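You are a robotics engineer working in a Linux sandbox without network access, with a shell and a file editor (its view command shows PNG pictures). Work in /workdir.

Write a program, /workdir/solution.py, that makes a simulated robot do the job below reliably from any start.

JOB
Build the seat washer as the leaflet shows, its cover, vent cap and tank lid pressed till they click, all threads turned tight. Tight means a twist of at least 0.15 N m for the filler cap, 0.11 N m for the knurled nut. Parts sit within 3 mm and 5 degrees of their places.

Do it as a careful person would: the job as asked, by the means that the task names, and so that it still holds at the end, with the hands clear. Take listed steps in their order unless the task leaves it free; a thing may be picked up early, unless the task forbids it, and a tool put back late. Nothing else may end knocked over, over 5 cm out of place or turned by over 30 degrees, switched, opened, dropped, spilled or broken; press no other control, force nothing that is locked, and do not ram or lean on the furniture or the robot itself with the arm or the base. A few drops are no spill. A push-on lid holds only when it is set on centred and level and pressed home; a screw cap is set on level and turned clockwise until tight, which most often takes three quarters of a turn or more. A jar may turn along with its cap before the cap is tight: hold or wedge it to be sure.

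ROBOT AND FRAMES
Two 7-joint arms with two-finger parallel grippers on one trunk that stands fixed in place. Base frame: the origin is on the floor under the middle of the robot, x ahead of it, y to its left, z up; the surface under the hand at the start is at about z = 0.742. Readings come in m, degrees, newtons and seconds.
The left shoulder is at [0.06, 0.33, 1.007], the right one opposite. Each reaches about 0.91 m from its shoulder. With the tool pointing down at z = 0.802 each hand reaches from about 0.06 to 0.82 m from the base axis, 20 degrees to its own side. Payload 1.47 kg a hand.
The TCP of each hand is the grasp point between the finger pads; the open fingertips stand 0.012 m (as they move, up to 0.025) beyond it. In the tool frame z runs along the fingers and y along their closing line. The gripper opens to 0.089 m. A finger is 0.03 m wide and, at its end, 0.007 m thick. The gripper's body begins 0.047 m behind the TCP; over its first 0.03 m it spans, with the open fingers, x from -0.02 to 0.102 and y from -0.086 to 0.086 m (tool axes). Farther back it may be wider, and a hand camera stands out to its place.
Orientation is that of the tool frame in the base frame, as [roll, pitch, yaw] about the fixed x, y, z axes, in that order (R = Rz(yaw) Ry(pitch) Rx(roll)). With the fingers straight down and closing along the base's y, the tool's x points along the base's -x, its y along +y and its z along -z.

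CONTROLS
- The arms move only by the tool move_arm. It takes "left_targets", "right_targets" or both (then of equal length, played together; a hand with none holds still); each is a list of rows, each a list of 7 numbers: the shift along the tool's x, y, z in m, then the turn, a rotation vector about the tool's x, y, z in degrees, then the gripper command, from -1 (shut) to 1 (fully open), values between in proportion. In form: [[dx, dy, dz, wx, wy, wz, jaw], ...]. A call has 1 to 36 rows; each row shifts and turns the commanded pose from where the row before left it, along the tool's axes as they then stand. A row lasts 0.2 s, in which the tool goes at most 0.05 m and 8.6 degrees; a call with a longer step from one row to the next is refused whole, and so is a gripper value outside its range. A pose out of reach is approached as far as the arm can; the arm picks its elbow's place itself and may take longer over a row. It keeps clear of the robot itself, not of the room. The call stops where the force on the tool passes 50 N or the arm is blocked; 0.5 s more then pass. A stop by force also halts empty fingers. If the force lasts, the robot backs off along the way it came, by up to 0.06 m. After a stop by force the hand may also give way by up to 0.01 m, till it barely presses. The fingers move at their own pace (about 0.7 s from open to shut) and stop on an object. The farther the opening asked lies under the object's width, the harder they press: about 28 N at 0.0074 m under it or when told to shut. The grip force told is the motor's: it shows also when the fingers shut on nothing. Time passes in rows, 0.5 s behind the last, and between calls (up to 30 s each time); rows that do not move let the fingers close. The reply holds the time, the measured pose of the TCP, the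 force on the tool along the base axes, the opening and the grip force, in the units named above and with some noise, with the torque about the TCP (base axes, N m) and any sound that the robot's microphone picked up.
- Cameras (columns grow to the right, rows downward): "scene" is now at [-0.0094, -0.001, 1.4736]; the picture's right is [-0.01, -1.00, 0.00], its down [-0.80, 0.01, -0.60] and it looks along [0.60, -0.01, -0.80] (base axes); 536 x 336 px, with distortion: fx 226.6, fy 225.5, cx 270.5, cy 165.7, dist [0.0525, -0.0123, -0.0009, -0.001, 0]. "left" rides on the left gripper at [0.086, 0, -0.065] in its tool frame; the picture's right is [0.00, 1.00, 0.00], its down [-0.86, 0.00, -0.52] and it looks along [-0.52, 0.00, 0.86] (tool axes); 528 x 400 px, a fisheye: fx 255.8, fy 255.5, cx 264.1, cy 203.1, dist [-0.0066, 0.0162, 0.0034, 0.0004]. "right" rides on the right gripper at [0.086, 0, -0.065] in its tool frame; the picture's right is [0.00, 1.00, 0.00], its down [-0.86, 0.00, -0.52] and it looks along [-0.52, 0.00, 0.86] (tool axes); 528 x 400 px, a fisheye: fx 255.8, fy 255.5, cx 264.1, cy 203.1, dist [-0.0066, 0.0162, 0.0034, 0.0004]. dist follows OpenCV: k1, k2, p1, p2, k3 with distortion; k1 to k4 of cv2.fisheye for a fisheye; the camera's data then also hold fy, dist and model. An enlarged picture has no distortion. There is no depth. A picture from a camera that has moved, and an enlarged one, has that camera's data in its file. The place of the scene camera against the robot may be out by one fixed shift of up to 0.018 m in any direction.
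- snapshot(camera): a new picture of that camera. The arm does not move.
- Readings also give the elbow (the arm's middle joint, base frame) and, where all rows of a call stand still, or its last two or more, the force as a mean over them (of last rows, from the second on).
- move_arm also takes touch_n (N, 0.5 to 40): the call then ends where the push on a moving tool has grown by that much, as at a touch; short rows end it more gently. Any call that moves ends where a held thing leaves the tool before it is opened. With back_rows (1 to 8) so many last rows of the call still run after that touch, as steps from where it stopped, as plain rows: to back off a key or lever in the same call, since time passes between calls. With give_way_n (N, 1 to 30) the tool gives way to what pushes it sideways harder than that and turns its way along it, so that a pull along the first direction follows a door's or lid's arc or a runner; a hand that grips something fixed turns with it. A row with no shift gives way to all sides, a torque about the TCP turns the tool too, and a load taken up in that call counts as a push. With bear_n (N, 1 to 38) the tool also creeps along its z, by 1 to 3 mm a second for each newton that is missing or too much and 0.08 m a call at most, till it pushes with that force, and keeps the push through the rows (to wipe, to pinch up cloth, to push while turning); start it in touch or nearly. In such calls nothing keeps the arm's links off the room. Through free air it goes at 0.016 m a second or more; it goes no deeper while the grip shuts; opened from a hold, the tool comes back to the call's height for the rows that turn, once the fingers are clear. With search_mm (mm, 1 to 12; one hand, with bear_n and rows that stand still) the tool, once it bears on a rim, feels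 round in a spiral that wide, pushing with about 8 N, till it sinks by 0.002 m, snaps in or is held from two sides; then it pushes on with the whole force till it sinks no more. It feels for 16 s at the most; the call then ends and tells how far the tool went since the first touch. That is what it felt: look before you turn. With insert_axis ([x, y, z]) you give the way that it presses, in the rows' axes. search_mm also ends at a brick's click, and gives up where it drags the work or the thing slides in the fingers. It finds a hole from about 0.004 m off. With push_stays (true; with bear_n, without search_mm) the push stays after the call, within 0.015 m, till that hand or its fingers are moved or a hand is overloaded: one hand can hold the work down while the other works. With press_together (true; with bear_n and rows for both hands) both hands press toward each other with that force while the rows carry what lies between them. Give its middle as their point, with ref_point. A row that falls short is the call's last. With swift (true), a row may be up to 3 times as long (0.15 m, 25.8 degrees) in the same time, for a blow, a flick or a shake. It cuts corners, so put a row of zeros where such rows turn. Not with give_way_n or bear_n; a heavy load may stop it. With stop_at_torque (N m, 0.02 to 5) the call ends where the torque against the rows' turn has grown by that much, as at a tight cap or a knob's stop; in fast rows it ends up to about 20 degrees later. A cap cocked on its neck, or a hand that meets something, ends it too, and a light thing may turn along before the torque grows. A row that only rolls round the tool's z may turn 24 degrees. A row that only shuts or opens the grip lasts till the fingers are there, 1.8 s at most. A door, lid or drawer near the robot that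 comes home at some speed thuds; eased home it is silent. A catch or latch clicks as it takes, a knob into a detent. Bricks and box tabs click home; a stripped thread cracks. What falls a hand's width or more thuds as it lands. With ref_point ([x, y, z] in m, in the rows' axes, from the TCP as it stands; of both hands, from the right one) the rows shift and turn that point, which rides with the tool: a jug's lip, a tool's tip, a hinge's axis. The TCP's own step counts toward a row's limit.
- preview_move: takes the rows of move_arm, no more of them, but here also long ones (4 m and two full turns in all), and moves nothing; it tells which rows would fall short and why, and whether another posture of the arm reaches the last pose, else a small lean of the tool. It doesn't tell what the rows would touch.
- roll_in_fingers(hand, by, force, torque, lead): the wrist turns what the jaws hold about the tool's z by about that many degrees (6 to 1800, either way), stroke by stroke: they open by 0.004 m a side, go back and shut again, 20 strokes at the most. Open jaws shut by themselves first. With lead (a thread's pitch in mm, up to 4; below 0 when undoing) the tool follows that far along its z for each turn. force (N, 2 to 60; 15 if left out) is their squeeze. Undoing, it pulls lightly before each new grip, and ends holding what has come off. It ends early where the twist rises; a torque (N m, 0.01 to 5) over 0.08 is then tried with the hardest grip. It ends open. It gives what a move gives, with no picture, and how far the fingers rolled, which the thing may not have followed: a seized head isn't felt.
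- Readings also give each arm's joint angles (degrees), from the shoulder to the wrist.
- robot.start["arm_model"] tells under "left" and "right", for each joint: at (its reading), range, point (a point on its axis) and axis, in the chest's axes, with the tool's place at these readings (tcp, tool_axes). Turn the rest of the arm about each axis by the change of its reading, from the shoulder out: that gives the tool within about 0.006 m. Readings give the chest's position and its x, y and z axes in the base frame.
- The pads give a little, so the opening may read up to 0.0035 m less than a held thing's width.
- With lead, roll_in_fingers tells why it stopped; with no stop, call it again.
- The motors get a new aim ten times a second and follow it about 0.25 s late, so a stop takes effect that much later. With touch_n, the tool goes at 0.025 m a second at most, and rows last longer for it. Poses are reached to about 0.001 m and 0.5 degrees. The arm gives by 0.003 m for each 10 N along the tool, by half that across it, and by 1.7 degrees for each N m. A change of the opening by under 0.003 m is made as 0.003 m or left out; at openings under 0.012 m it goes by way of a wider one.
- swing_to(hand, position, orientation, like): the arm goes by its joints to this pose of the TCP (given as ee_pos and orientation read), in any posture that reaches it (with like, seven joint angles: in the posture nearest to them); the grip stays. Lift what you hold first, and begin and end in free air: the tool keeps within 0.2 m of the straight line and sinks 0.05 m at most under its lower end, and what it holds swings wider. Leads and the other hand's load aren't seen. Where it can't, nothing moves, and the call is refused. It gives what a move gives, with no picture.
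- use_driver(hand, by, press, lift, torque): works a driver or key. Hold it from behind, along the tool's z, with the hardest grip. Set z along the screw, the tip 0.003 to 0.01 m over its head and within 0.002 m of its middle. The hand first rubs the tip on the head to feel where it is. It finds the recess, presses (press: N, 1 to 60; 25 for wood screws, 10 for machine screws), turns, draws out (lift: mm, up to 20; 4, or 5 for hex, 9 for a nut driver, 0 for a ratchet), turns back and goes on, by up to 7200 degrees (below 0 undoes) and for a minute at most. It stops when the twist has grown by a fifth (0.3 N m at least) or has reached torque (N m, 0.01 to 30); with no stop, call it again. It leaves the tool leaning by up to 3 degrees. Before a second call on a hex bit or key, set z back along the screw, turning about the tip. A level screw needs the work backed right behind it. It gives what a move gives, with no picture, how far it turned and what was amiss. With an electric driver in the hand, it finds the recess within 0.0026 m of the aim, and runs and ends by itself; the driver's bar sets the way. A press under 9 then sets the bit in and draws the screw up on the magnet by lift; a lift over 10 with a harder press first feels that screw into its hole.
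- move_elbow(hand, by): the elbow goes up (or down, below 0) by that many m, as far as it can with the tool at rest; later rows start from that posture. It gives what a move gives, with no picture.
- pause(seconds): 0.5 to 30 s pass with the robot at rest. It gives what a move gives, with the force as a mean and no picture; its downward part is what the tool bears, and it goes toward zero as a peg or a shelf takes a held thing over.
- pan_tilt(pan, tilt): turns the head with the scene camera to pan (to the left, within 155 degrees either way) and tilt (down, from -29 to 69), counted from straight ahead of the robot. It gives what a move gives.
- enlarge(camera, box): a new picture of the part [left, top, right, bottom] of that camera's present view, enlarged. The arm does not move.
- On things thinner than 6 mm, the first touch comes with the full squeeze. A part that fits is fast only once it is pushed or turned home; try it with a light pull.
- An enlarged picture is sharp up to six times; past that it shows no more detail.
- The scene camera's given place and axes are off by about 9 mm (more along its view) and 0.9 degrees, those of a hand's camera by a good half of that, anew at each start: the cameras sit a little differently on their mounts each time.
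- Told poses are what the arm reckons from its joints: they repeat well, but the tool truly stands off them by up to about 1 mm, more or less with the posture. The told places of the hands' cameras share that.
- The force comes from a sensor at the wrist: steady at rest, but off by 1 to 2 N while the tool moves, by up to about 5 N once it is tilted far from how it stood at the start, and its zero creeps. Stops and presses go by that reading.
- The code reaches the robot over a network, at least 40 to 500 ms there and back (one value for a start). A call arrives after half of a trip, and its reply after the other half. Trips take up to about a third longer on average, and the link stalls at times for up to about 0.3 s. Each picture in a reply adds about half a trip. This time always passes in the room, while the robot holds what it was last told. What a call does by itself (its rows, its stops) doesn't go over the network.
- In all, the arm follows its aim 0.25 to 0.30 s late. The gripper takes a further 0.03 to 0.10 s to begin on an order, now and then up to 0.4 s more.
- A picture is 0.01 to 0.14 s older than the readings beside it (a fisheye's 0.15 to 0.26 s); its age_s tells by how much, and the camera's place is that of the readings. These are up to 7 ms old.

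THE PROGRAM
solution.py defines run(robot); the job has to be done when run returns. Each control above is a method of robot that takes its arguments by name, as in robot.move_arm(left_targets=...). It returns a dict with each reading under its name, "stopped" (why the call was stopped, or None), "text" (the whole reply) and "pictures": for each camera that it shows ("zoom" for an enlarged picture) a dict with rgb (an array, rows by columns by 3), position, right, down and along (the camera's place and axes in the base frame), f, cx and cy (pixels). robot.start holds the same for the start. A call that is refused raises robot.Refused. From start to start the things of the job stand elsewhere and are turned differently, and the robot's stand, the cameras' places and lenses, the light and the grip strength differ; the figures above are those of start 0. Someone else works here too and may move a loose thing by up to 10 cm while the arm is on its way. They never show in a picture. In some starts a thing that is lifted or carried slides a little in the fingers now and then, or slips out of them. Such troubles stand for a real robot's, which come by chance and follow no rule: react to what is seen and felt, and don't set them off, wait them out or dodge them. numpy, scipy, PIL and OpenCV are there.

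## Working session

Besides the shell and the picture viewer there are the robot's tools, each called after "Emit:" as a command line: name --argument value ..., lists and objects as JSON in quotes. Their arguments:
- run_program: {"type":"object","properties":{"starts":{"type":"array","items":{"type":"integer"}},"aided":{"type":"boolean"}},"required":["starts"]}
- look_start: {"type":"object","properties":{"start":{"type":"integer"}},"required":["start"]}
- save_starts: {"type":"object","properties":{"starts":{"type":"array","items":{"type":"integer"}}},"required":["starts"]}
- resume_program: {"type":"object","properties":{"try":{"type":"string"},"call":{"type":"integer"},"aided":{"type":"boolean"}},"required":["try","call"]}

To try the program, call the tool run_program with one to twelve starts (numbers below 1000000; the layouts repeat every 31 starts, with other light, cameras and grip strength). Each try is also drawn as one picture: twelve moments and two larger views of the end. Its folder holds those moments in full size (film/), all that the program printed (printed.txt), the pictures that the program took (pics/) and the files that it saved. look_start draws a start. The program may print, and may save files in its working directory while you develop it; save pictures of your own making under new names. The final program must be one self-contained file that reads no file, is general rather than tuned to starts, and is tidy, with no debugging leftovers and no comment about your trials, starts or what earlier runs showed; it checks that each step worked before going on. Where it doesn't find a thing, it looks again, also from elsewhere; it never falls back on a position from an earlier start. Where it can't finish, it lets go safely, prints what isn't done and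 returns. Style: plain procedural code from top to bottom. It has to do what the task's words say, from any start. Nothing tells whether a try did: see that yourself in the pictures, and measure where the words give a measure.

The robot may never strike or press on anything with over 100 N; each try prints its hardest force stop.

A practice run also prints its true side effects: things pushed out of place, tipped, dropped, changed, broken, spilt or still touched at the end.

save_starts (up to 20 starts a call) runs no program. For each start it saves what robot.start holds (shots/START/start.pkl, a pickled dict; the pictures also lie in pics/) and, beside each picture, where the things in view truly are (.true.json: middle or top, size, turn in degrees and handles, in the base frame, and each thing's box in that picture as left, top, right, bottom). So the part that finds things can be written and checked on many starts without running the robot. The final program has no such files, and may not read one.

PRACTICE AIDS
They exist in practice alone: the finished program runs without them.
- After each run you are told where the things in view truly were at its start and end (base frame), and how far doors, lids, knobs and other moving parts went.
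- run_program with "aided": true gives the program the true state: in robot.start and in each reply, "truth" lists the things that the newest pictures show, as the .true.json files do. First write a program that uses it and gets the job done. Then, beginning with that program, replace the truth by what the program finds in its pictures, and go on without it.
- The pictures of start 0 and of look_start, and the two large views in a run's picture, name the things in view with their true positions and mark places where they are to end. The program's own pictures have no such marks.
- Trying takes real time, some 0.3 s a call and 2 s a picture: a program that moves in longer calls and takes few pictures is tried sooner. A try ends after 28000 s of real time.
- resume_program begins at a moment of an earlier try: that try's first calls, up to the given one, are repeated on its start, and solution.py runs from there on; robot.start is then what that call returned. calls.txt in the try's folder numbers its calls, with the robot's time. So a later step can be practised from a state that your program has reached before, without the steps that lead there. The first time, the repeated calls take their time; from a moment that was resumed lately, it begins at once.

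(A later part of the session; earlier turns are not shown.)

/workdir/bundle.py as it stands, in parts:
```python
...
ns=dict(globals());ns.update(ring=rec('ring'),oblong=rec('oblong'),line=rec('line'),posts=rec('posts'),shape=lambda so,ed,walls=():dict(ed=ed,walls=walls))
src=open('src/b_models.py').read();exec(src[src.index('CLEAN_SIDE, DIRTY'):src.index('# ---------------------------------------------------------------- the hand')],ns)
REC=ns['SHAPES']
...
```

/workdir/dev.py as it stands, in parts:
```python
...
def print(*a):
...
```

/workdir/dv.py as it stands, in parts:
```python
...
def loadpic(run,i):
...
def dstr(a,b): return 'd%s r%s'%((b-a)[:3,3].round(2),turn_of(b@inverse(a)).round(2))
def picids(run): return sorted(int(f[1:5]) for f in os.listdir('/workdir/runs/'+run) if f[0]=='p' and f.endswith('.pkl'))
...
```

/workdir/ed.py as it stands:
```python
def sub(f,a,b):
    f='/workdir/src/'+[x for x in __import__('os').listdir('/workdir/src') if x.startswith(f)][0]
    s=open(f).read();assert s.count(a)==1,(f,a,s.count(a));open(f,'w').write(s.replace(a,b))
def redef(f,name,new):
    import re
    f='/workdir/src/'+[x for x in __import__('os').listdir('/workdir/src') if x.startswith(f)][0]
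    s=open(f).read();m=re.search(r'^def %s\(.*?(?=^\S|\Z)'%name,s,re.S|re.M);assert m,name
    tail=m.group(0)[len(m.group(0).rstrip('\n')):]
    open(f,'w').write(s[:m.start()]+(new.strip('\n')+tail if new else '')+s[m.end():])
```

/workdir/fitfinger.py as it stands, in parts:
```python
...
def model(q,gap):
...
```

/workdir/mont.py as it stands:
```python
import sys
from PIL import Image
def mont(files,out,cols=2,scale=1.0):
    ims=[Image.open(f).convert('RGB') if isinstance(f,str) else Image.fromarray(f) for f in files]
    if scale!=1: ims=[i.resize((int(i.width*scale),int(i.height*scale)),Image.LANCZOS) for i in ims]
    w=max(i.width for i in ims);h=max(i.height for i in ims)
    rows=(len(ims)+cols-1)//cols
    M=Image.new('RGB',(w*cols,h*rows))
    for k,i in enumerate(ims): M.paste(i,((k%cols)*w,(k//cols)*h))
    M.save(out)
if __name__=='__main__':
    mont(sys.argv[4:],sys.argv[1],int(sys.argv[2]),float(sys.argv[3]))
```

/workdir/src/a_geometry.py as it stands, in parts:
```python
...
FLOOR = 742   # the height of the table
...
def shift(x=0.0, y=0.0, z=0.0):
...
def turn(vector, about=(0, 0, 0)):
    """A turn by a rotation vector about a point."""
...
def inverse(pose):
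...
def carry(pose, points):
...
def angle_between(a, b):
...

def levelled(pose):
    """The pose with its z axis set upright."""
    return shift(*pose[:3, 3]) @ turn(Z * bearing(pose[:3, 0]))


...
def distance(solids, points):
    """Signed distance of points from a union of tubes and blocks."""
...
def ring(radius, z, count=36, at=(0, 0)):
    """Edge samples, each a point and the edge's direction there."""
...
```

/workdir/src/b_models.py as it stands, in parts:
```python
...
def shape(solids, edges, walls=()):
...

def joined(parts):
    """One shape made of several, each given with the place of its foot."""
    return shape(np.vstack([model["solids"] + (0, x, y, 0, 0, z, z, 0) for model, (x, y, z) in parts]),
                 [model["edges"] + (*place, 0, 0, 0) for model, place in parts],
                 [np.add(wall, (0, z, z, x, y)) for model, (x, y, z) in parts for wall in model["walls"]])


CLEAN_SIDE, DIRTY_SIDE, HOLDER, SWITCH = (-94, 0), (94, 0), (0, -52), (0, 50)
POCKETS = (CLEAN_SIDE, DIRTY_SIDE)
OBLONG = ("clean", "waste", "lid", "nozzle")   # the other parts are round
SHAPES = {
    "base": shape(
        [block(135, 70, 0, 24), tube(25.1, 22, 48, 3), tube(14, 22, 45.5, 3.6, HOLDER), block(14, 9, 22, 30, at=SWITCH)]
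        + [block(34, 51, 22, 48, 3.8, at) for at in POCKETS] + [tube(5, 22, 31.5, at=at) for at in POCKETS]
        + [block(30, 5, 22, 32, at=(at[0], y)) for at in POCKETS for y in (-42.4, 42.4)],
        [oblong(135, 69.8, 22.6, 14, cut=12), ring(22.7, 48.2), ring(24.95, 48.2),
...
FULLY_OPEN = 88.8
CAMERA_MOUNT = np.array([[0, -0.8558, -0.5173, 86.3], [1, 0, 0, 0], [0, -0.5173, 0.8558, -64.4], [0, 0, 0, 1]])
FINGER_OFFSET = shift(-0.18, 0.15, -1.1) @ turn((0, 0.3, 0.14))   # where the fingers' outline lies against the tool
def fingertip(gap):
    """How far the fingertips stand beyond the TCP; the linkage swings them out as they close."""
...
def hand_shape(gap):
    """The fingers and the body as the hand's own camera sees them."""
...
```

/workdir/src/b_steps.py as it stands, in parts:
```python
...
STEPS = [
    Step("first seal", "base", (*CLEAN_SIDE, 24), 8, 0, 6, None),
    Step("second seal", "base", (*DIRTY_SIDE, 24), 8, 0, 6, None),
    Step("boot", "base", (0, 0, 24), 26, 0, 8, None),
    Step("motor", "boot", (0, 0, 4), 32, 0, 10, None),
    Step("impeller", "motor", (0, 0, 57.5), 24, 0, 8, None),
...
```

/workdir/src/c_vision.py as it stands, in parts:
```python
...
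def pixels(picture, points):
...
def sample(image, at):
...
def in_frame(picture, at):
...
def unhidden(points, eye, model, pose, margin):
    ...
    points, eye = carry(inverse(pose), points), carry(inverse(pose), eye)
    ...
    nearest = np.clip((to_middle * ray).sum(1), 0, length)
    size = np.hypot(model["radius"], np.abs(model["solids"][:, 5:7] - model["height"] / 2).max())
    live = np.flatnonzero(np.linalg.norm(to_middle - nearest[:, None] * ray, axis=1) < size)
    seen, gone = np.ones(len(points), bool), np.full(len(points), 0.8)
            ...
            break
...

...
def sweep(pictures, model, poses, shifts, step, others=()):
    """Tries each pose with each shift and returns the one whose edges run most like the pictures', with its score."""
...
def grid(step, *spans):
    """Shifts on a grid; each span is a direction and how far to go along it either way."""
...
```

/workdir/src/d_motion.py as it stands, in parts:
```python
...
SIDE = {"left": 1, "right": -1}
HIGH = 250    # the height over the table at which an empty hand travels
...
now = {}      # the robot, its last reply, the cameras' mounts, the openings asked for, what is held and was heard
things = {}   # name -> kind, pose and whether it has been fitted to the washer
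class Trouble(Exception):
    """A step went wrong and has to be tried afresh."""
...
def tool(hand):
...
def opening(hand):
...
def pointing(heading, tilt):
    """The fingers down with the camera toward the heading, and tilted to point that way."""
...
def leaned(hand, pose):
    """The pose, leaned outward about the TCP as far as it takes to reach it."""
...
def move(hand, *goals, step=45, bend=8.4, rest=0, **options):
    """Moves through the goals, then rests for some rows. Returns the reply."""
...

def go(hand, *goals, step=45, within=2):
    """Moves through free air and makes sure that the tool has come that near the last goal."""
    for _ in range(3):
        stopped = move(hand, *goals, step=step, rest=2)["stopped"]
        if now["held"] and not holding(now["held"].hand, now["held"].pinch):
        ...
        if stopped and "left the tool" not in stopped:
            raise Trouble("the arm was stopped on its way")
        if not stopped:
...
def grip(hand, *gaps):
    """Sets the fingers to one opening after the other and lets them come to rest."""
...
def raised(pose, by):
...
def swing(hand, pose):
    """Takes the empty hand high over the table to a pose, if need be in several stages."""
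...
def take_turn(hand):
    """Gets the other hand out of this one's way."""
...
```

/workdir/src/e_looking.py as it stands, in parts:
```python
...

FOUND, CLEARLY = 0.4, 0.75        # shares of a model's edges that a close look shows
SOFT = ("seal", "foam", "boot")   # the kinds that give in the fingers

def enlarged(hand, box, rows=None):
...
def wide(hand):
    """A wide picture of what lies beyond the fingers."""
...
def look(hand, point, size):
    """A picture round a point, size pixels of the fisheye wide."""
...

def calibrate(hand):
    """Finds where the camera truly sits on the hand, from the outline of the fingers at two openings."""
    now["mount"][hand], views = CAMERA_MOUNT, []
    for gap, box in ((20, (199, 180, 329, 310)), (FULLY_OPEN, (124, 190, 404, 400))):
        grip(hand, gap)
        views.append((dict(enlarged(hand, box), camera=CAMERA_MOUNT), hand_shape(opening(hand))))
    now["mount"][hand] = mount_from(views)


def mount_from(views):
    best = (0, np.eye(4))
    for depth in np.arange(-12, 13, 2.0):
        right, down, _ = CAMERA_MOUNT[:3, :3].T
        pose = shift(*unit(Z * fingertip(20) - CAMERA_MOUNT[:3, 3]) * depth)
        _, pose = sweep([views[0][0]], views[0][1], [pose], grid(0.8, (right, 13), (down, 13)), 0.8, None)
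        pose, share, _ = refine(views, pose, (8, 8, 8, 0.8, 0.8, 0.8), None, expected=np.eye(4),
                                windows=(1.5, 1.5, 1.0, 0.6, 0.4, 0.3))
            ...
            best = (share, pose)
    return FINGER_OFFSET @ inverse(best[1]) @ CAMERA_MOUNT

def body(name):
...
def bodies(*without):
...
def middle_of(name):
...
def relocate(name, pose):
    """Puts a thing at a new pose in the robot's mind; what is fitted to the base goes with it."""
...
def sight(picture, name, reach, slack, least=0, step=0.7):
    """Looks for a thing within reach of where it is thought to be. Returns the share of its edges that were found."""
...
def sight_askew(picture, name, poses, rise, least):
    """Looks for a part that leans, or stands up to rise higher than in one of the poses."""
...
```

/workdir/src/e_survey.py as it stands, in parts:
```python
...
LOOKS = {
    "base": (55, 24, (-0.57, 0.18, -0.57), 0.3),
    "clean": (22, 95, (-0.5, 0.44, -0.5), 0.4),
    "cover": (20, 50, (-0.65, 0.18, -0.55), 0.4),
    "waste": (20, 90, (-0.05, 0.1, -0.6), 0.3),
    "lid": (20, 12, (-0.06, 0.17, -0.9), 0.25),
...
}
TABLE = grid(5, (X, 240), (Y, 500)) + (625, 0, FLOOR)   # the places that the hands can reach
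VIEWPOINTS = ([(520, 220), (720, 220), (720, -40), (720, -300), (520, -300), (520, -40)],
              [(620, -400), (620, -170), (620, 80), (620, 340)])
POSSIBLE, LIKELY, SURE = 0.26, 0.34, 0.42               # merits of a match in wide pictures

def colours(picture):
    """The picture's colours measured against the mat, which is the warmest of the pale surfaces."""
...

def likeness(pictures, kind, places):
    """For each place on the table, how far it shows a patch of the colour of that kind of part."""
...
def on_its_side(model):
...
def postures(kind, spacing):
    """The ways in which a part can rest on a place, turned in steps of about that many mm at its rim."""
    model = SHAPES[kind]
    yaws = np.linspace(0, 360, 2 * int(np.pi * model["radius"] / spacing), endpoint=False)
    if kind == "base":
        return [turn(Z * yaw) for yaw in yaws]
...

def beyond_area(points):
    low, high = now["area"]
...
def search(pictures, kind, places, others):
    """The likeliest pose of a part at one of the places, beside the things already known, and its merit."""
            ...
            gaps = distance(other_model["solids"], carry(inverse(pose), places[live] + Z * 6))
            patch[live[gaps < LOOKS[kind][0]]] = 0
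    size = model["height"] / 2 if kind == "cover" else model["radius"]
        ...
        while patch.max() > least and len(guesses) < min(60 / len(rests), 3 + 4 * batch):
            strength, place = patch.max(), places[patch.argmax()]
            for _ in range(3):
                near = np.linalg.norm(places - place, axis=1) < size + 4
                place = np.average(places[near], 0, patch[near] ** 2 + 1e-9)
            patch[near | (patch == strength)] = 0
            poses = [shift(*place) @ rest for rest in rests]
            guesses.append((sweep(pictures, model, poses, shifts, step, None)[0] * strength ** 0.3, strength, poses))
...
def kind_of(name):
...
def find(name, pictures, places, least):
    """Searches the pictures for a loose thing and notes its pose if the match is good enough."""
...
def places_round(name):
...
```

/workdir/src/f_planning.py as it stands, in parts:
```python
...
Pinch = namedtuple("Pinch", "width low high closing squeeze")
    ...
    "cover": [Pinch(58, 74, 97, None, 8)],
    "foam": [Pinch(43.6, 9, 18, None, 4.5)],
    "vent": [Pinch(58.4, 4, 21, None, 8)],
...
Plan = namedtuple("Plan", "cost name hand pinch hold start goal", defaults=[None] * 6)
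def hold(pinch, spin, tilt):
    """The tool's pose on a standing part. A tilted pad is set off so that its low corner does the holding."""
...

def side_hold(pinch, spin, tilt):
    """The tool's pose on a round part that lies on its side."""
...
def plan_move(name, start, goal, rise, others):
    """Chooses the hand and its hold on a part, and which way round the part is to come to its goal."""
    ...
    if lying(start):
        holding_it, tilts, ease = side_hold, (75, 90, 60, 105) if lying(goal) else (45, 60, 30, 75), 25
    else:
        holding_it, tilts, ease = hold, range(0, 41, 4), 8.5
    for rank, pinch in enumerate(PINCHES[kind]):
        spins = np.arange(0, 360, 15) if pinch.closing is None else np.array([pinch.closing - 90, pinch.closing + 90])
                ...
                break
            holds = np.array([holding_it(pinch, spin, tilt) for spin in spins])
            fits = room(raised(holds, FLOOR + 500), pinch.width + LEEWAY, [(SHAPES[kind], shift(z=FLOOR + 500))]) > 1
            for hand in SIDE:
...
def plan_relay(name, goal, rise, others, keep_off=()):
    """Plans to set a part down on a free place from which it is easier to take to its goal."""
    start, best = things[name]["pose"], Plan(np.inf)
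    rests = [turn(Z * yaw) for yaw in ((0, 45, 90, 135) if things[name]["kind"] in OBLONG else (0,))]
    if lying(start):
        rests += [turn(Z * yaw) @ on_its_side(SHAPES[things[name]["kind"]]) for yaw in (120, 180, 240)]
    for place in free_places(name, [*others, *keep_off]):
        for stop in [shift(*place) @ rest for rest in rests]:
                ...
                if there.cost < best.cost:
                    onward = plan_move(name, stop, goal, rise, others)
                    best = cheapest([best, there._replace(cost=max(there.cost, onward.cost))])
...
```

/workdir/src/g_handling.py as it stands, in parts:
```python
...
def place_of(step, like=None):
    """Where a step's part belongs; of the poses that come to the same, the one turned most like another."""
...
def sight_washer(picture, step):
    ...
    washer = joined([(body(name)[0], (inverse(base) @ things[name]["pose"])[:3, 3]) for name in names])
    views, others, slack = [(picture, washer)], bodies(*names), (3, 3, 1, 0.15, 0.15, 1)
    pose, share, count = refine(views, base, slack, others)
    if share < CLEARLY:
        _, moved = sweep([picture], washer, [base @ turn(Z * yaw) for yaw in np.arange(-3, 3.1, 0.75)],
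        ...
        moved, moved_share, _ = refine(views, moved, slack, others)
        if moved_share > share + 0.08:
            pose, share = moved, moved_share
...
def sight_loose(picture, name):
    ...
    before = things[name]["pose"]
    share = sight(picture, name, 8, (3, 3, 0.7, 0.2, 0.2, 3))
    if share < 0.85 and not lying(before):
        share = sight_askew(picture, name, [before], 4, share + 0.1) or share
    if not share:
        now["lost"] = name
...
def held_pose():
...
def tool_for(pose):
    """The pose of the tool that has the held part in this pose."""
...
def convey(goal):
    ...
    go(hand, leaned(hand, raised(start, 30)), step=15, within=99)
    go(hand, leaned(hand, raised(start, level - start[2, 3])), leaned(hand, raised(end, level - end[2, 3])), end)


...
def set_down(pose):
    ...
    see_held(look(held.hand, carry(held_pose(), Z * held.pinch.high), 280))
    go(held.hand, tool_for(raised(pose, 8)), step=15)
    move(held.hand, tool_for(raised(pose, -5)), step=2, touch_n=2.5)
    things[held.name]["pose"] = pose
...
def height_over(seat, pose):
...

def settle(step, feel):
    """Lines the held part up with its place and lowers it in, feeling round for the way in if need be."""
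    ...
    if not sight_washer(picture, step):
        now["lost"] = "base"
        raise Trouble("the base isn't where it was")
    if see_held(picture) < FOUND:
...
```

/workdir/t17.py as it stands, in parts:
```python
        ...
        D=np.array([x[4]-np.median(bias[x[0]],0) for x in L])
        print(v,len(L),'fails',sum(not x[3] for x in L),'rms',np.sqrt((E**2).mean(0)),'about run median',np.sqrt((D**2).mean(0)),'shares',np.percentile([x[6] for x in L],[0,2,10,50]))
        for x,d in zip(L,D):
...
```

View /workdir/v.png

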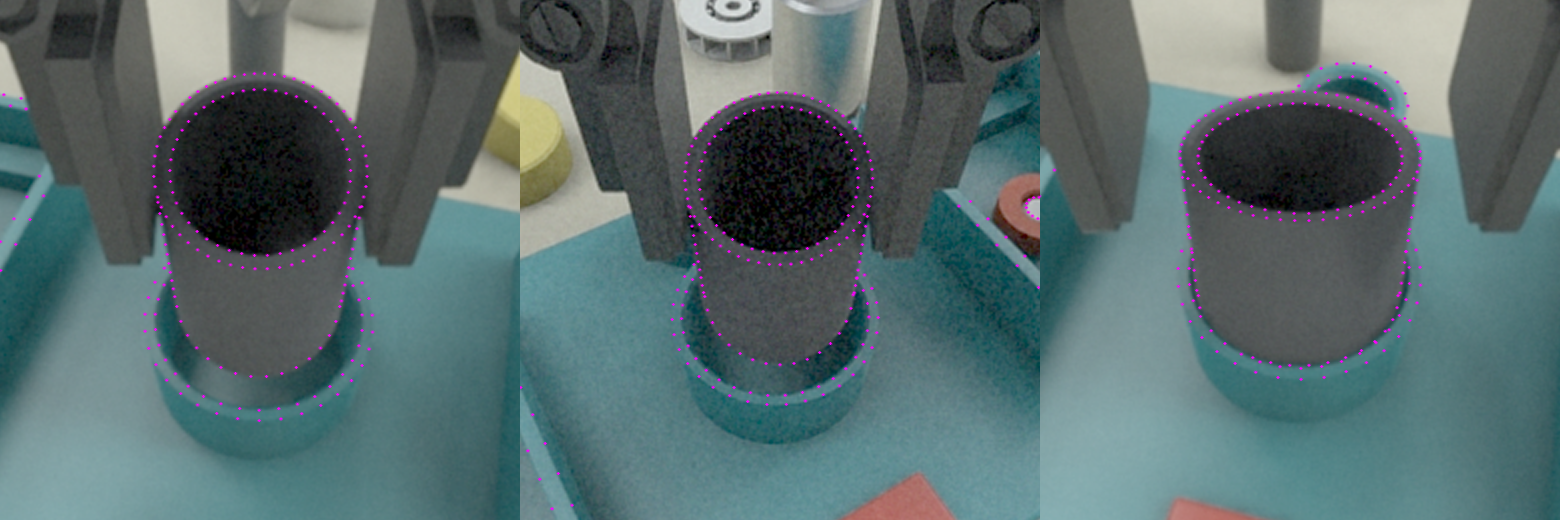

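```bash
cd /workdir; cat > t20.py <<'E'
exec(open('/workdir/dv.py').read())
_r=refine;S=[]
def refine(*a,**k):
    r=_r(*a,**k);S.append(r[1]);return r
for run in sorted(r for r in os.listdir('runs') if r[:3] in('026','034')):
    ids=picids(run)[:4];out=[]
    for k in(0,2):
        V=[loadpic(run,i) for i in ids[k:k+2]];S.clear()
        m=mount_from([(dict(p,camera=CAMERA_MOUNT),hand_shape(p['gap'])) for p in V]);out.append('%.2f n%.1f mean %d %s'%(max(S),V[0]['noise'],V[0]['rgb'].mean(),dstr(CAMERA_MOUNT,m).split(' r')[0]))
    print(run,*out,sep='  ')
E
cat > var.py <<'E'
def make2(big,small,reach,slack,zr,off=0):
    def f(picture,step):
        global LASTSHARE
        base = levelled(things["base"]["pose"])
        a=np.random.rand()*6.3;d=off*(1+3*np.random.rand())
        relocate("base", shift(d*np.cos(a),d*np.sin(a))@raised(base, FLOOR - base[2, 3]))
        built = [done for done in STEPS[:STEPS.index(step)] if things[done.name]["fitted"]]
        for done in built:
            things[done.name]["pose"] = place_of(done, things[done.name]["pose"])
        names, base = ["base"] + [done.name for done in built], things["base"]["pose"]
        par={d.name:d.parent for d in built}
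        def thinned(name):
            m=body(name)[0];thin=big if par.get(name)=='base' or name==step.parent else small
            return m if name=='base' else dict(m,edges=m['edges'][::max(1,int(len(m['edges'])/thin))],walls=m['walls'] if thin>5 else [])
        washer = joined([(thinned(name), (inverse(base) @ things[name]["pose"])[:3, 3]) for name in names])
        views, others = [(picture, washer)], bodies(*names)
        start=sweep([picture], washer, [base], grid(0.7, (X, reach), (Y, reach),(Z,zr)), 0.7, others)[1]
        pose, share, count = refine(views, start, slack, others,expected=base)
        LASTSHARE=share
        if count < 30 or share < FOUND: return False
        relocate("base", pose);return True
    return f
variants.update(h=make2(999,999,2.8,(2,2,1,.15,.15,.4),0),i=make2(50,50,2.8,(2,2,1,.15,.15,.4),0),off=make2(50,50,2.8,(2,2,1,.15,.15,.4),0,8))
E
sed -i 's/\[0,2,10,50\]/[0,2,10,50,90,98,100]/' t17.py
time (python3 t20.py > o3.txt 2>&1; python3 t17.py 034 off > o1.txt & python3 t17.py 034 h,i > o2.txt; wait); cat o3.txt; head -1 o1.txt; cat o2.txt
```

```text
026_start0  1.00 n0.6 mean 112 d[ 0.45  2.01 -7.67]  1.00 n0.6 mean 102 d[-0.83  3.3  -1.7 ]
026_start1  0.99 n1.2 mean 111 d[ 5.24  3.04 -5.98]  0.96 n0.6 mean 106 d[-0.63  2.1  -0.36]
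026_start10  1.00 n0.7 mean 91 d[-0.81 -1.84  2.37]  0.98 n1.3 mean 76 d[-4.01 -0.8  -3.41]
026_start11  1.00 n0.9 mean 91 d[ 0.47 -3.77 -1.78]  0.99 n0.7 mean 107 d[-4.05 -4.86  2.46]
026_start2  1.00 n1.2 mean 94 d[-1.97 -2.2  -9.14]  0.99 n0.8 mean 73 d[-10.51   2.16   2.94]
026_start3  1.00 n0.6 mean 102 d[-3.08 -4.    3.15]  0.98 n0.7 mean 80 d[ 3.09  0.84 -7.14]
026_start4  1.00 n1.3 mean 91 d[ 0.45  1.86 -7.49]  0.99 n1.3 mean 77 d[-2.56 -0.23  5.7 ]
026_start5  1.00 n0.6 mean 108 d[-2.79 -2.    2.26]  1.00 n0.8 mean 135 d[-2.   -1.59 -5.03]
026_start6  0.99 n1.4 mean 99 d[0.63 3.66 0.74]  0.98 n0.6 mean 94 d[-2.66  0.03  4.77]
026_start7  0.98 n1.3 mean 109 d[-3.52 -0.09 -0.74]  0.99 n0.9 mean 103 d[ 4.59  5.04 -2.65]
026_start8  0.99 n0.6 mean 123 d[ 5.56  0.19 -1.13]  1.00 n0.8 mean 85 d[ 6.97  1.12 -0.87]
026_start9  0.99 n0.6 mean 85 d[ 1.12 -2.29 -9.39]  0.98 n0.7 mean 85 d[-7.03 -1.23  3.3 ]
034_start1  0.99 n1.2 mean 111 d[ 5.23  3.03 -6.  ]  0.98 n0.6 mean 106 d[-0.7   2.1  -0.48]
034_start2  1.00 n1.2 mean 94 d[-1.97 -2.19 -9.13]  0.99 n0.8 mean 73 d[-10.57   2.16   2.87]
034_start4  1.00 n1.3 mean 91 d[ 0.46  1.85 -7.48]  0.99 n1.3 mean 77 d[-2.56 -0.22  5.7 ]
034_start5  1.00 n0.6 mean 108 d[-2.74 -2.01  2.34]  1.00 n0.8 mean 135 d[-2.   -1.58 -5.02]
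034_start6  0.99 n1.4 mean 99 d[0.62 3.67 0.73]  0.98 n0.6 mean 94 d[-2.66  0.03  4.77]
034_start7  0.98 n1.3 mean 109 d[-3.51 -0.1  -0.73]  0.99 n0.9 mean 103 d[ 4.6   5.01 -2.65]
034_start8  1.00 n0.6 mean 123 d[ 5.56  0.18 -1.14]  1.00 n0.8 mean 85 d[ 6.95  1.15 -0.88]
034_start9  0.99 n0.6 mean 85 d[ 1.12 -2.29 -9.38]  0.99 n0.7 mean 85 d[-7.01 -1.23  3.33]
off 296 fails 264 rms [16.59 14.31  0.28  0.37] about run median [16.54 14.34  0.28  0.25] shares [0.1  0.14 0.18 0.27 0.4  0.5  0.59]
h 296 fails 0 rms [0.79 0.76 0.89 0.34] about run median [0.67 0.51 0.76 0.23] shares [0.54 0.61 0.7  0.8  0.92 1.   1.  ]
     034_start2 349 clean True [ 1.52  1.71  2.1  -0.76]  0.80
     034_start7 235 cover True [ 2.32 -1.09  0.71 -1.25]  0.62
     034_start7 320 clean True [1.68 1.21 1.74 0.07] held 0.86
     034_start7 326 clean True [1.75 1.13 2.11 0.03]  0.86
     034_start7 338 strainer True [ 1.8   0.92  2.01 -0.18] held 0.79
     034_start7 427 cap True [ 1.78  1.15  1.12 -0.01]  0.82
     034_start8 451 cap True [ 0.6  -1.91  0.99 -0.15]  0.54
     034_start8 505 lid True [-1.98 -0.42  2.34 -2.06]  0.80
     034_start9 470 waste True [-0.93  0.13  1.85 -1.95]  0.64
i 296 fails 0 rms [0.79 0.71 0.75 0.33] about run median [0.64 0.47 0.59 0.21] shares [0.42 0.64 0.72 0.82 0.92 1.   1.  ]
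     034_start1 507 float True [ 1.99 -0.17 -0.21  0.05]  0.92
     034_start2 349 clean True [ 1.51  1.    0.9  -1.03]  0.76
     034_start7 235 cover True [ 2.36 -1.12  0.74 -1.24]  0.62
     034_start7 427 cap True [ 1.99  1.38  0.26 -0.03]  0.86
     034_start8 505 lid True [-2.21 -0.2   2.17 -1.96]  0.65
     034_start9 470 waste True [-0.94  0.19  1.93 -1.9 ]  0.58
real	3m29.066s
user	4m41.094s
sys	0m7.234s
```

```bash
cd /workdir; cp -r src src_034
python3 - <<'E'
exec(open('ed.py').read())
redef('b_models','joined','''
def joined(parts):
    """One shape made of several, each given with the place of its foot; all but the first lend it few edge samples."""
    strides = [1] + [max(len(model["edges"]) // 50, 1) for model, _ in parts[1:]]
    return shape(np.vstack([model["solids"] + (0, x, y, 0, 0, z, z, 0) for model, (x, y, z) in parts]),
                 [model["edges"][::stride] + (*place, 0, 0, 0) for (model, place), stride in zip(parts, strides)],
                 [np.add(wall, (0, z, z, x, y)) for model, (x, y, z) in parts for wall in model["walls"]])
''')
sub('g_handling','''    views, others, slack = [(picture, washer)], bodies(*names), (3, 3, 1, 0.15, 0.15, 1)
    pose, share, count = refine(views, base, slack, others)
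''','''    views, others, slack = [(picture, washer)], bodies(*names), (2, 2, 1, 0.15, 0.15, 0.4)
    _, pose = sweep([picture], washer, [base], grid(0.7, (X, 2.8), (Y, 2.8)), 0.7, others)
    pose, share, count = refine(views, pose, slack, others, expected=base)
''')
sub('g_handling','if moved_share > share + 0.08:','if moved_share > max(share + 0.15, CLEARLY - 0.05):')
sub('g_handling','''    if count < 30 or share < FOUND:
        return False''','''    if count < 30 or share < PLAINLY:
        return False''')
sub('e_looking','''FOUND, CLEARLY = 0.4, 0.75        # shares of a model's edges that a close look shows
SOFT = ("seal", "foam", "boot")   # the kinds that give in the fingers''','''FOUND, PLAINLY, CLEARLY = 0.4, 0.53, 0.75   # shares of a model's edges that a close look shows
SOFT = ("seal", "foam", "boot")             # the kinds that give in the fingers''')
redef('e_looking','calibrate','''
def calibrate(hand):
    """Finds where the camera truly sits on the hand, from the outline of the fingers at two openings."""
    now["mount"][hand] = CAMERA_MOUNT
    for x in (450, 550, 650):
        views = []
        for gap, box in ((20, (199, 180, 329, 310)), (FULLY_OPEN, (124, 190, 404, 400))):
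            grip(hand, gap)
            views.append((dict(enlarged(hand, box), camera=CAMERA_MOUNT), hand_shape(opening(hand))))
        share, mount = mount_from(views)
        if share > CLEARLY:
            now["mount"][hand] = mount
            return
        swing(hand, shift(x, 250 * SIDE[hand], FLOOR + HIGH) @ pointing(0, 0))
    raise Trouble(f"the {hand} camera doesn't show the fingers")
''')
sub('e_looking','return FINGER_OFFSET @ inverse(best[1]) @ CAMERA_MOUNT','return best[0], FINGER_OFFSET @ inverse(best[1]) @ CAMERA_MOUNT')
sub('e_looking','''def mount_from(views):
''','''def mount_from(views):
    """The share of the fingers' edges that the views show, and the camera's pose on the hand that fits them best."""
''')
sub('e_survey','TABLE = grid(5, (X, 240), (Y, 500)) + (625, 0, FLOOR)','TABLE = grid(5, (X, 270), (Y, 500)) + (595, 0, FLOOR)')
sub('f_planning','Pinch(43.6, 9, 18, None, 4.5)','Pinch(43.6, 9, 18, None, 10)')
E
cat t8.py; python3 t8.py 2>&1 | head -0
```

```text
exec(open('dv.py').read())
S=[int(a) for a in sys.argv[1:]] or range(12)
_search=search
def search(P,k,*a):
    m,pose=_search(P,k,*a);M[k]=min(M.get(k,1),m);return m,pose
for s in S:
    P,T=surveypics('026_start%d'%s);t0=time.time()
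    P=[develop(dict(p,rgb=p['rgb'][:436])) for p in P];it=iter(P+P)
    overview=lambda *a:next(it)
    things.clear();out=[];M={};survey()
    for n,th in things.items():
            k=th['kind'];pose=th['pose']
            c=[t for t in T if TRUE[t['name']]==k]
            e=''
            if c:
                t=min(c,key=lambda t:np.linalg.norm(np.array(t['centre'])*1000-middle_of(n)));d=np.linalg.norm(np.array(t['centre'][:2])*1000-middle_of(n)[:2])
                if d>6:e+=' D%.0f'%d
                if k in('base','clean','waste','lid','nozzle'):
                    a=wrap(bearing(pose[:3,0])-t['yaw']) if k=='base' else wrap(2*(bearing(pose[:3,0])-t['yaw']))/2
                    if abs(a)>3.5:e+=' A%.0f'%a
                if k=='cover' and t['tilt']>45 and abs(wrap(bearing(pose[:3,2])-t['yaw']))>4:e+=' ax%.0f/%.0f'%(bearing(pose[:3,2]),t['yaw'])
            if e or M[k]<.43:out.append('%s:%.2f%s'%(k[:5],M[k],e))
    t1=time.time();mv=[keep_track(p) for p in P[2:4]]
    print(s,'%.0fs'%(t1-t0),len(things),' '.join(out),mv,'%.0fs'%(time.time()-t1),flush=True)
    pickle.dump((things,now['area']),open('/tmp/found%d.pkl'%s,'wb'))
```

```bash
cd /workdir; python3 - <<'E'
exec(open('ed.py').read())
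# ---- survey
redef('e_survey','likeness','''
def likeness(pictures, kind, points, radius):
    """For each point, how far a ring round it shows a patch of the colour of that kind of part."""
    colour, glint = LOOKS[kind][2:]
    leeway = np.array([0.06 + 0.25 * abs(colour[0]), 0.06 + 0.25 * abs(colour[1]), glint])
    spots = points[:, None] + np.vstack([ring(radius, 0, 8), ring(SHAPES[kind]["radius"] + 12, 0, 8)])[:, :3]
    total, count = 0, 0.5
    for picture in pictures:
        match = np.exp(-np.square((colours(picture) - colour) / leeway).sum(2) / 2).astype(np.float32)
        at = pixels(picture, spots)
        seen, found = in_frame(picture, at[:, :8]).all(1), sample(match, at)
        total, count = total + seen * (found[:, :8].mean(1) - 0.5 * found[:, 8:].mean(1)), count + seen
    return np.maximum(total / count, 0) * np.exp(-(beyond_area(points) / 110) ** 2)


def strongest(patch, points, size):
    """The strength and the middle of the strongest patch of colour, which is then wiped out."""
    strength, middle = patch.max(), points[patch.argmax()]
    for _ in range(3):
        near = np.linalg.norm((points - middle)[:, :2], axis=1) < size + 4
        middle = np.average(points[near], 0, patch[near] ** 2 + 1e-9)
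    patch[near | (patch == strength)] = 0
    return strength, middle
''')
s=open('src/e_survey.py').read()
b=s[s.index('def beyond_area'):s.index('def search(')];s=s.replace(b,'');s=s.replace('def likeness(',b+'def likeness(');open('src/e_survey.py','w').write(s)
sub('e_survey','''    model = SHAPES[kind]
    patch = np.maximum(likeness(pictures, kind, places), 0) * np.exp(-(beyond_area(places) / 110) ** 2)
''','''    model, (radius, height, _, _) = SHAPES[kind], LOOKS[kind]
    patch = likeness(pictures, kind, places + Z * height, radius)
''')
sub('e_survey','patch[live[gaps < LOOKS[kind][0]]] = 0','patch[live[gaps < radius]] = 0')
sub('e_survey','''            strength, place = patch.max(), places[patch.argmax()]
            for _ in range(3):
                near = np.linalg.norm(places - place, axis=1) < size + 4
                place = np.average(places[near], 0, patch[near] ** 2 + 1e-9)
            patch[near | (patch == strength)] = 0
''','''            strength, place = strongest(patch, places, size)
''')
redef('e_survey','overview','''
def hover(x, y):
    """Takes a camera high over a place on the table and returns the hand that it rides on."""
    hand = "left" if y > 90 else "right"
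    pose = pointing(0, 14)
    pose[:3, 3] = (np.clip(x, 440, 740), y, FLOOR + 358) - pose[:3, :3] @ CAMERA_MOUNT[:3, 3]
    take_turn(hand)
    swing(hand, leaned(hand, pose))
    grip(hand, FULLY_OPEN)
    return hand


def overview(x, y):
    return wide(hover(x, y))
''')
redef('e_survey','seek','''
def any_way_up(kind):
    """The ways in which a part can be turned about its middle, about 15 degrees apart."""
    return [turn(Z * heading) @ turn(Y * lean) @ turn(Z * spin) @ shift(z=-SHAPES[kind]["height"] / 2)
            for lean in range(0, 181, 15)
            for heading in np.linspace(0, 360, int(23.5 * np.sin(np.radians(lean))) + 1, endpoint=False)
            for spin in range(0, 180 if kind in OBLONG else 1, 15)]


def gap_to(others, points):
    """How far points are from the table and the things on it."""
    return np.min([points[:, 2] - FLOOR] + [distance(model["solids"], carry(inverse(pose), points)) for model, pose in others], 0)


def search_fallen(pictures, kind, middle, others):
    """The likeliest pose of a part that rests any way up near a point, and the share of its edges that were found."""
    model = SHAPES[kind]
    step = max(2.5, span(model) / 11)
    shifts, views = grid(step, (X, 4 * step), (Y, 4 * step), (Z, 15)), [(picture, model) for picture in pictures]
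    guesses = [sweep(pictures, model, [shift(*middle) @ way_up], shifts, step, None) for way_up in any_way_up(kind)]
    best = (0, None)
    for _, pose in sorted(guesses, key=lambda guess: -guess[0])[:30]:
        pose, share, count = refine(views, pose, (4, 4, 4, 8, 8, 8), others, windows=(2 * step, 1.5 * step, step, 2, 1.5, 1, 0.7))
        if -4 < gap_to(others, carry(pose, model["edges"][:, :3])).min() < 8:
            best = max(best, (share * min(1, count / 100), pose), key=lambda found: found[0])
    return best


def find_fallen(name, pictures, places):
    """Looks closely at the patches of a part's colour, for it may have toppled or landed on something."""
    kind, others, best = kind_of(name), bodies(name), (0, None)
    points, size = (places[::2, None] + Z * np.arange(5, 170, 10)[:, None]).reshape(-1, 3), span(SHAPES[kind])
    points = points[np.abs(gap_to(others, points) - size / 2 - 3) < size / 2]
    patch = likeness(pictures, kind, points, 0.6 * LOOKS[kind][0])
    for _ in range(3):
        strength, middle = strongest(patch, points, size)
        if strength > 0.05 and best[0] < CLEARLY - 0.05:
            closer = [look(hover(*middle[:2] + offset), middle, min(1.8 * size + 70, 220)) for offset in ROUND_ABOUT]
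            best = max(best, search_fallen(closer, kind, middle, others), key=lambda found: found[0])
    if best[0] > PLAINLY:
        things[name] = {"kind": kind, "pose": best[1], "fitted": False}
    return best[0] > PLAINLY


def seek(name):
    """Looks for a thing that isn't where it was: first round that place, then all over the table."""
    pictures, can_fall = [], name != "base"
    if name in things:
        places = places_round(name)
        pictures = [overview(*middle_of(name)[:2] + offset) for offset in ROUND_ABOUT]
        if find_fallen(name, pictures, places) if can_fall else find(name, pictures, places, SURE):
            return
    pictures += [overview(*viewpoint) for viewpoint in VIEWPOINTS[0]]
    if not (find(name, pictures, TABLE, SURE) or can_fall and find_fallen(name, pictures, TABLE)
            or find(name, pictures, TABLE, POSSIBLE)):
        raise Trouble("it is nowhere to be seen")
''')
sub('e_survey','''POSSIBLE, LIKELY, SURE =''','''ROUND_ABOUT = [(20, 0), (-80, 90), (110, -90)]          # viewpoints round one place
POSSIBLE, LIKELY, SURE =''')
sub('b_models','def joined(','''def span(model):
    """The radius of a ball round a shape's middle that holds all of it."""
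    return np.hypot(model["radius"], np.abs(model["solids"][:, 5:7] - model["height"] / 2).max())


def joined(''')
sub('c_vision','''    size = np.hypot(model["radius"], np.abs(model["solids"][:, 5:7] - model["height"] / 2).max())
''','''    size = span(model)
''')
# ---- planning
redef('f_planning','side_hold','''
def side_hold(pinch, spin, tilt, lean, headroom):
    """The tool's pose on a toppled part, which leans that far and has that much room under the pads."""
    deep = pinch.high - pinch.low > 20
    past, slant = 14 if deep else 5, np.radians(abs(lean - abs(tilt)))
    lift = max(past * np.cos(slant) + 15.5 * np.sin(slant) + 1.5 - headroom, 0)
    up = turn(-Y * np.sign(tilt) * lean)[:3, 2]
    return (turn(Z * spin) @ shift(*up * lift) @ shift(z=pinch.high - (17 if deep else 5)) @ pointing(0, tilt)
            @ shift(z=past - fingertip(pinch.width)))
''')
redef('f_planning','lying','')
sub('a_geometry','def levelled(','''def lean_of(pose):
    return angle_between(pose[:3, 2], Z)


def lying(pose):
    return lean_of(pose) > 30


def levelled(''')
sub('f_planning','''        holding_it, tilts, ease = side_hold, (75, 90, 60, 105) if lying(goal) else (45, 60, 30, 75), 25
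    else:
        holding_it, tilts, ease = hold, range(0, 41, 4), 8.5
''','''        tilts, ease = (lean_of(start) + lean_of(goal)) / 2 + np.array([0, 15, -15, 30, -25]), 25
    else:
        tilts, ease = range(0, 41, 4), 8.5
    lowest = carry(start, SHAPES[kind]["edges"][:, :3])[:, 2].min()
''')
sub('f_planning','''            holds = np.array([holding_it(pinch, spin, tilt) for spin in spins])
''','''            holds = np.array([side_hold(pinch, spin, tilt, lean_of(start), carry(start, Z * pinch.high)[2] - lowest)
                              if lying(start) else hold(pinch, spin, tilt) for spin in spins])
''')
sub('f_planning','''    start, best = things[name]["pose"], Plan(np.inf)
    rests = [turn(Z * yaw) for yaw in ((0, 45, 90, 135) if things[name]["kind"] in OBLONG else (0,))]
    if lying(start):
        rests += [turn(Z * yaw) @ on_its_side(SHAPES[things[name]["kind"]]) for yaw in (120, 180, 240)]
''','''    kind, start, best = things[name]["kind"], things[name]["pose"], Plan(np.inf)
    rests, upside_down = [turn(Z * yaw) for yaw in ((0, 45, 90, 135) if kind in OBLONG else (0,))], lean_of(start) > 130
    if kind not in OBLONG and (upside_down or kind == "cover" and lying(start)):
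        rests += [turn(Z * yaw) @ on_its_side(SHAPES[kind]) for yaw in (120, 180, 240, 60, -60)]
''')
sub('f_planning','onward = plan_move(name, stop, goal, rise, others)','onward = plan_move(name, stop, shift(*place) if upside_down else goal, rise, others)')
# ---- motion
sub('d_motion','''def go(hand, *goals, step=45, within=2):''','''def go(hand, *goals, step=45, within=2, **options):''')
sub('d_motion','stopped = move(hand, *goals, step=step, rest=2)["stopped"]','stopped = move(hand, *goals, step=step, rest=2, **options)["stopped"]')
sub('d_motion','''            raise Trouble("the arm was stopped on its way")''','''            now["lost"] = "base"
            raise Trouble("the arm was stopped on its way")''')
# ---- handling
sub('g_handling','''    go(hand, leaned(hand, raised(start, level - start[2, 3])), leaned(hand, raised(end, level - end[2, 3])), end)
''','''    go(hand, leaned(hand, raised(start, level - start[2, 3])), leaned(hand, raised(end, level - end[2, 3])), within=99)
    go(hand, end, step=5, touch_n=5)
''')
sub('g_handling','''    share = sight(picture, name, 8, (3, 3, 0.7, 0.2, 0.2, 3))
    if share < 0.85 and not lying(before):
        share = sight_askew(picture, name, [before], 4, share + 0.1) or share
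''','''    share = sight(picture, name, 8, (3, 3, 0.7, 0.2, 0.2, 3), PLAINLY)
    if share < CLEARLY:
        share = sight_askew(picture, name, [before], 4, max(share + 0.1, PLAINLY)) or share
''')
sub('g_handling','''    go(held.hand, tool_for(raised(pose, 8)), step=15)
''','''    go(held.hand, tool_for(raised(pose, 16 if lying(held.start) else 8)), step=15)
''')
sub('g_handling','def settle(','''def ease_in(step, seat):
    """Lowers a soft part, which a push would turn in the fingers, into the mouth of its place. Returns whether it's in.

    Where it meets the rim, it is lifted and tried a little to one side.
    """
    hand = now["held"].hand
    for aside in ((0, 0), (1.3, 0), (-1.3, 0), (0, 1.5), (0, -1.5), (2.6, 0), (-2.6, 0)):
        mouth = shift(*tool(hand)[:3, :2] @ aside * (1, 1, 0)) @ seat
        go(hand, tool_for(mouth @ shift(z=step.entry + 2)))
        move(hand, tool_for(mouth @ shift(z=step.entry - 6)), step=1, rest=1, touch_n=2.5)
        if height_over(seat, held_pose()) < step.entry - 4.5:
            return mouth
    return None


def settle(''')
E
sed -n '/^def ease_in/,/^def check_seated/p' src/g_handling.py | tail -32
```

```text
            return mouth
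    return None


def settle(step, feel):
    """Lines the held part up with its place and lowers it in, feeling round for the way in if need be."""
    hand = now["held"].hand
    picture = look(hand, carry(place_of(step), Z * (step.entry + 15)), 300)
    things[step.name]["pose"] = held_pose()
    if not sight_washer(picture, step):
        now["lost"] = "base"
        raise Trouble("the base isn't where it was")
    if see_held(picture) < FOUND:
        raise Trouble("it doesn't sit in the fingers as it should")
    seat = place_of(step, held_pose())
    if not within_room(seat, step.entry):
        raise Trouble("it has slid too far in the fingers")
    go(hand, tool_for(seat @ shift(z=step.entry + 2)))
    now["heard"] = ""
    move(hand, tool_for(seat @ shift(z=step.rest - 3)), step=4, touch_n=3)
    for options in ({}, {"search_mm": feel}):
        press(hand, -seat[:3, 2], step.push, 6 + (height_over(seat, held_pose()) - step.rest) / 2.5, **options)
        if not holding(hand, now["held"].pinch):
            raise Trouble("it slipped out of the fingers")
        if height_over(seat, held_pose()) < step.rest + 4:
            things[step.name]["pose"] = seat @ shift(z=step.rest)
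            return True
    go(hand, tool_for(seat @ shift(z=step.entry + 8)), step=10)
    return False


def check_seated(step, hand, highest):
```

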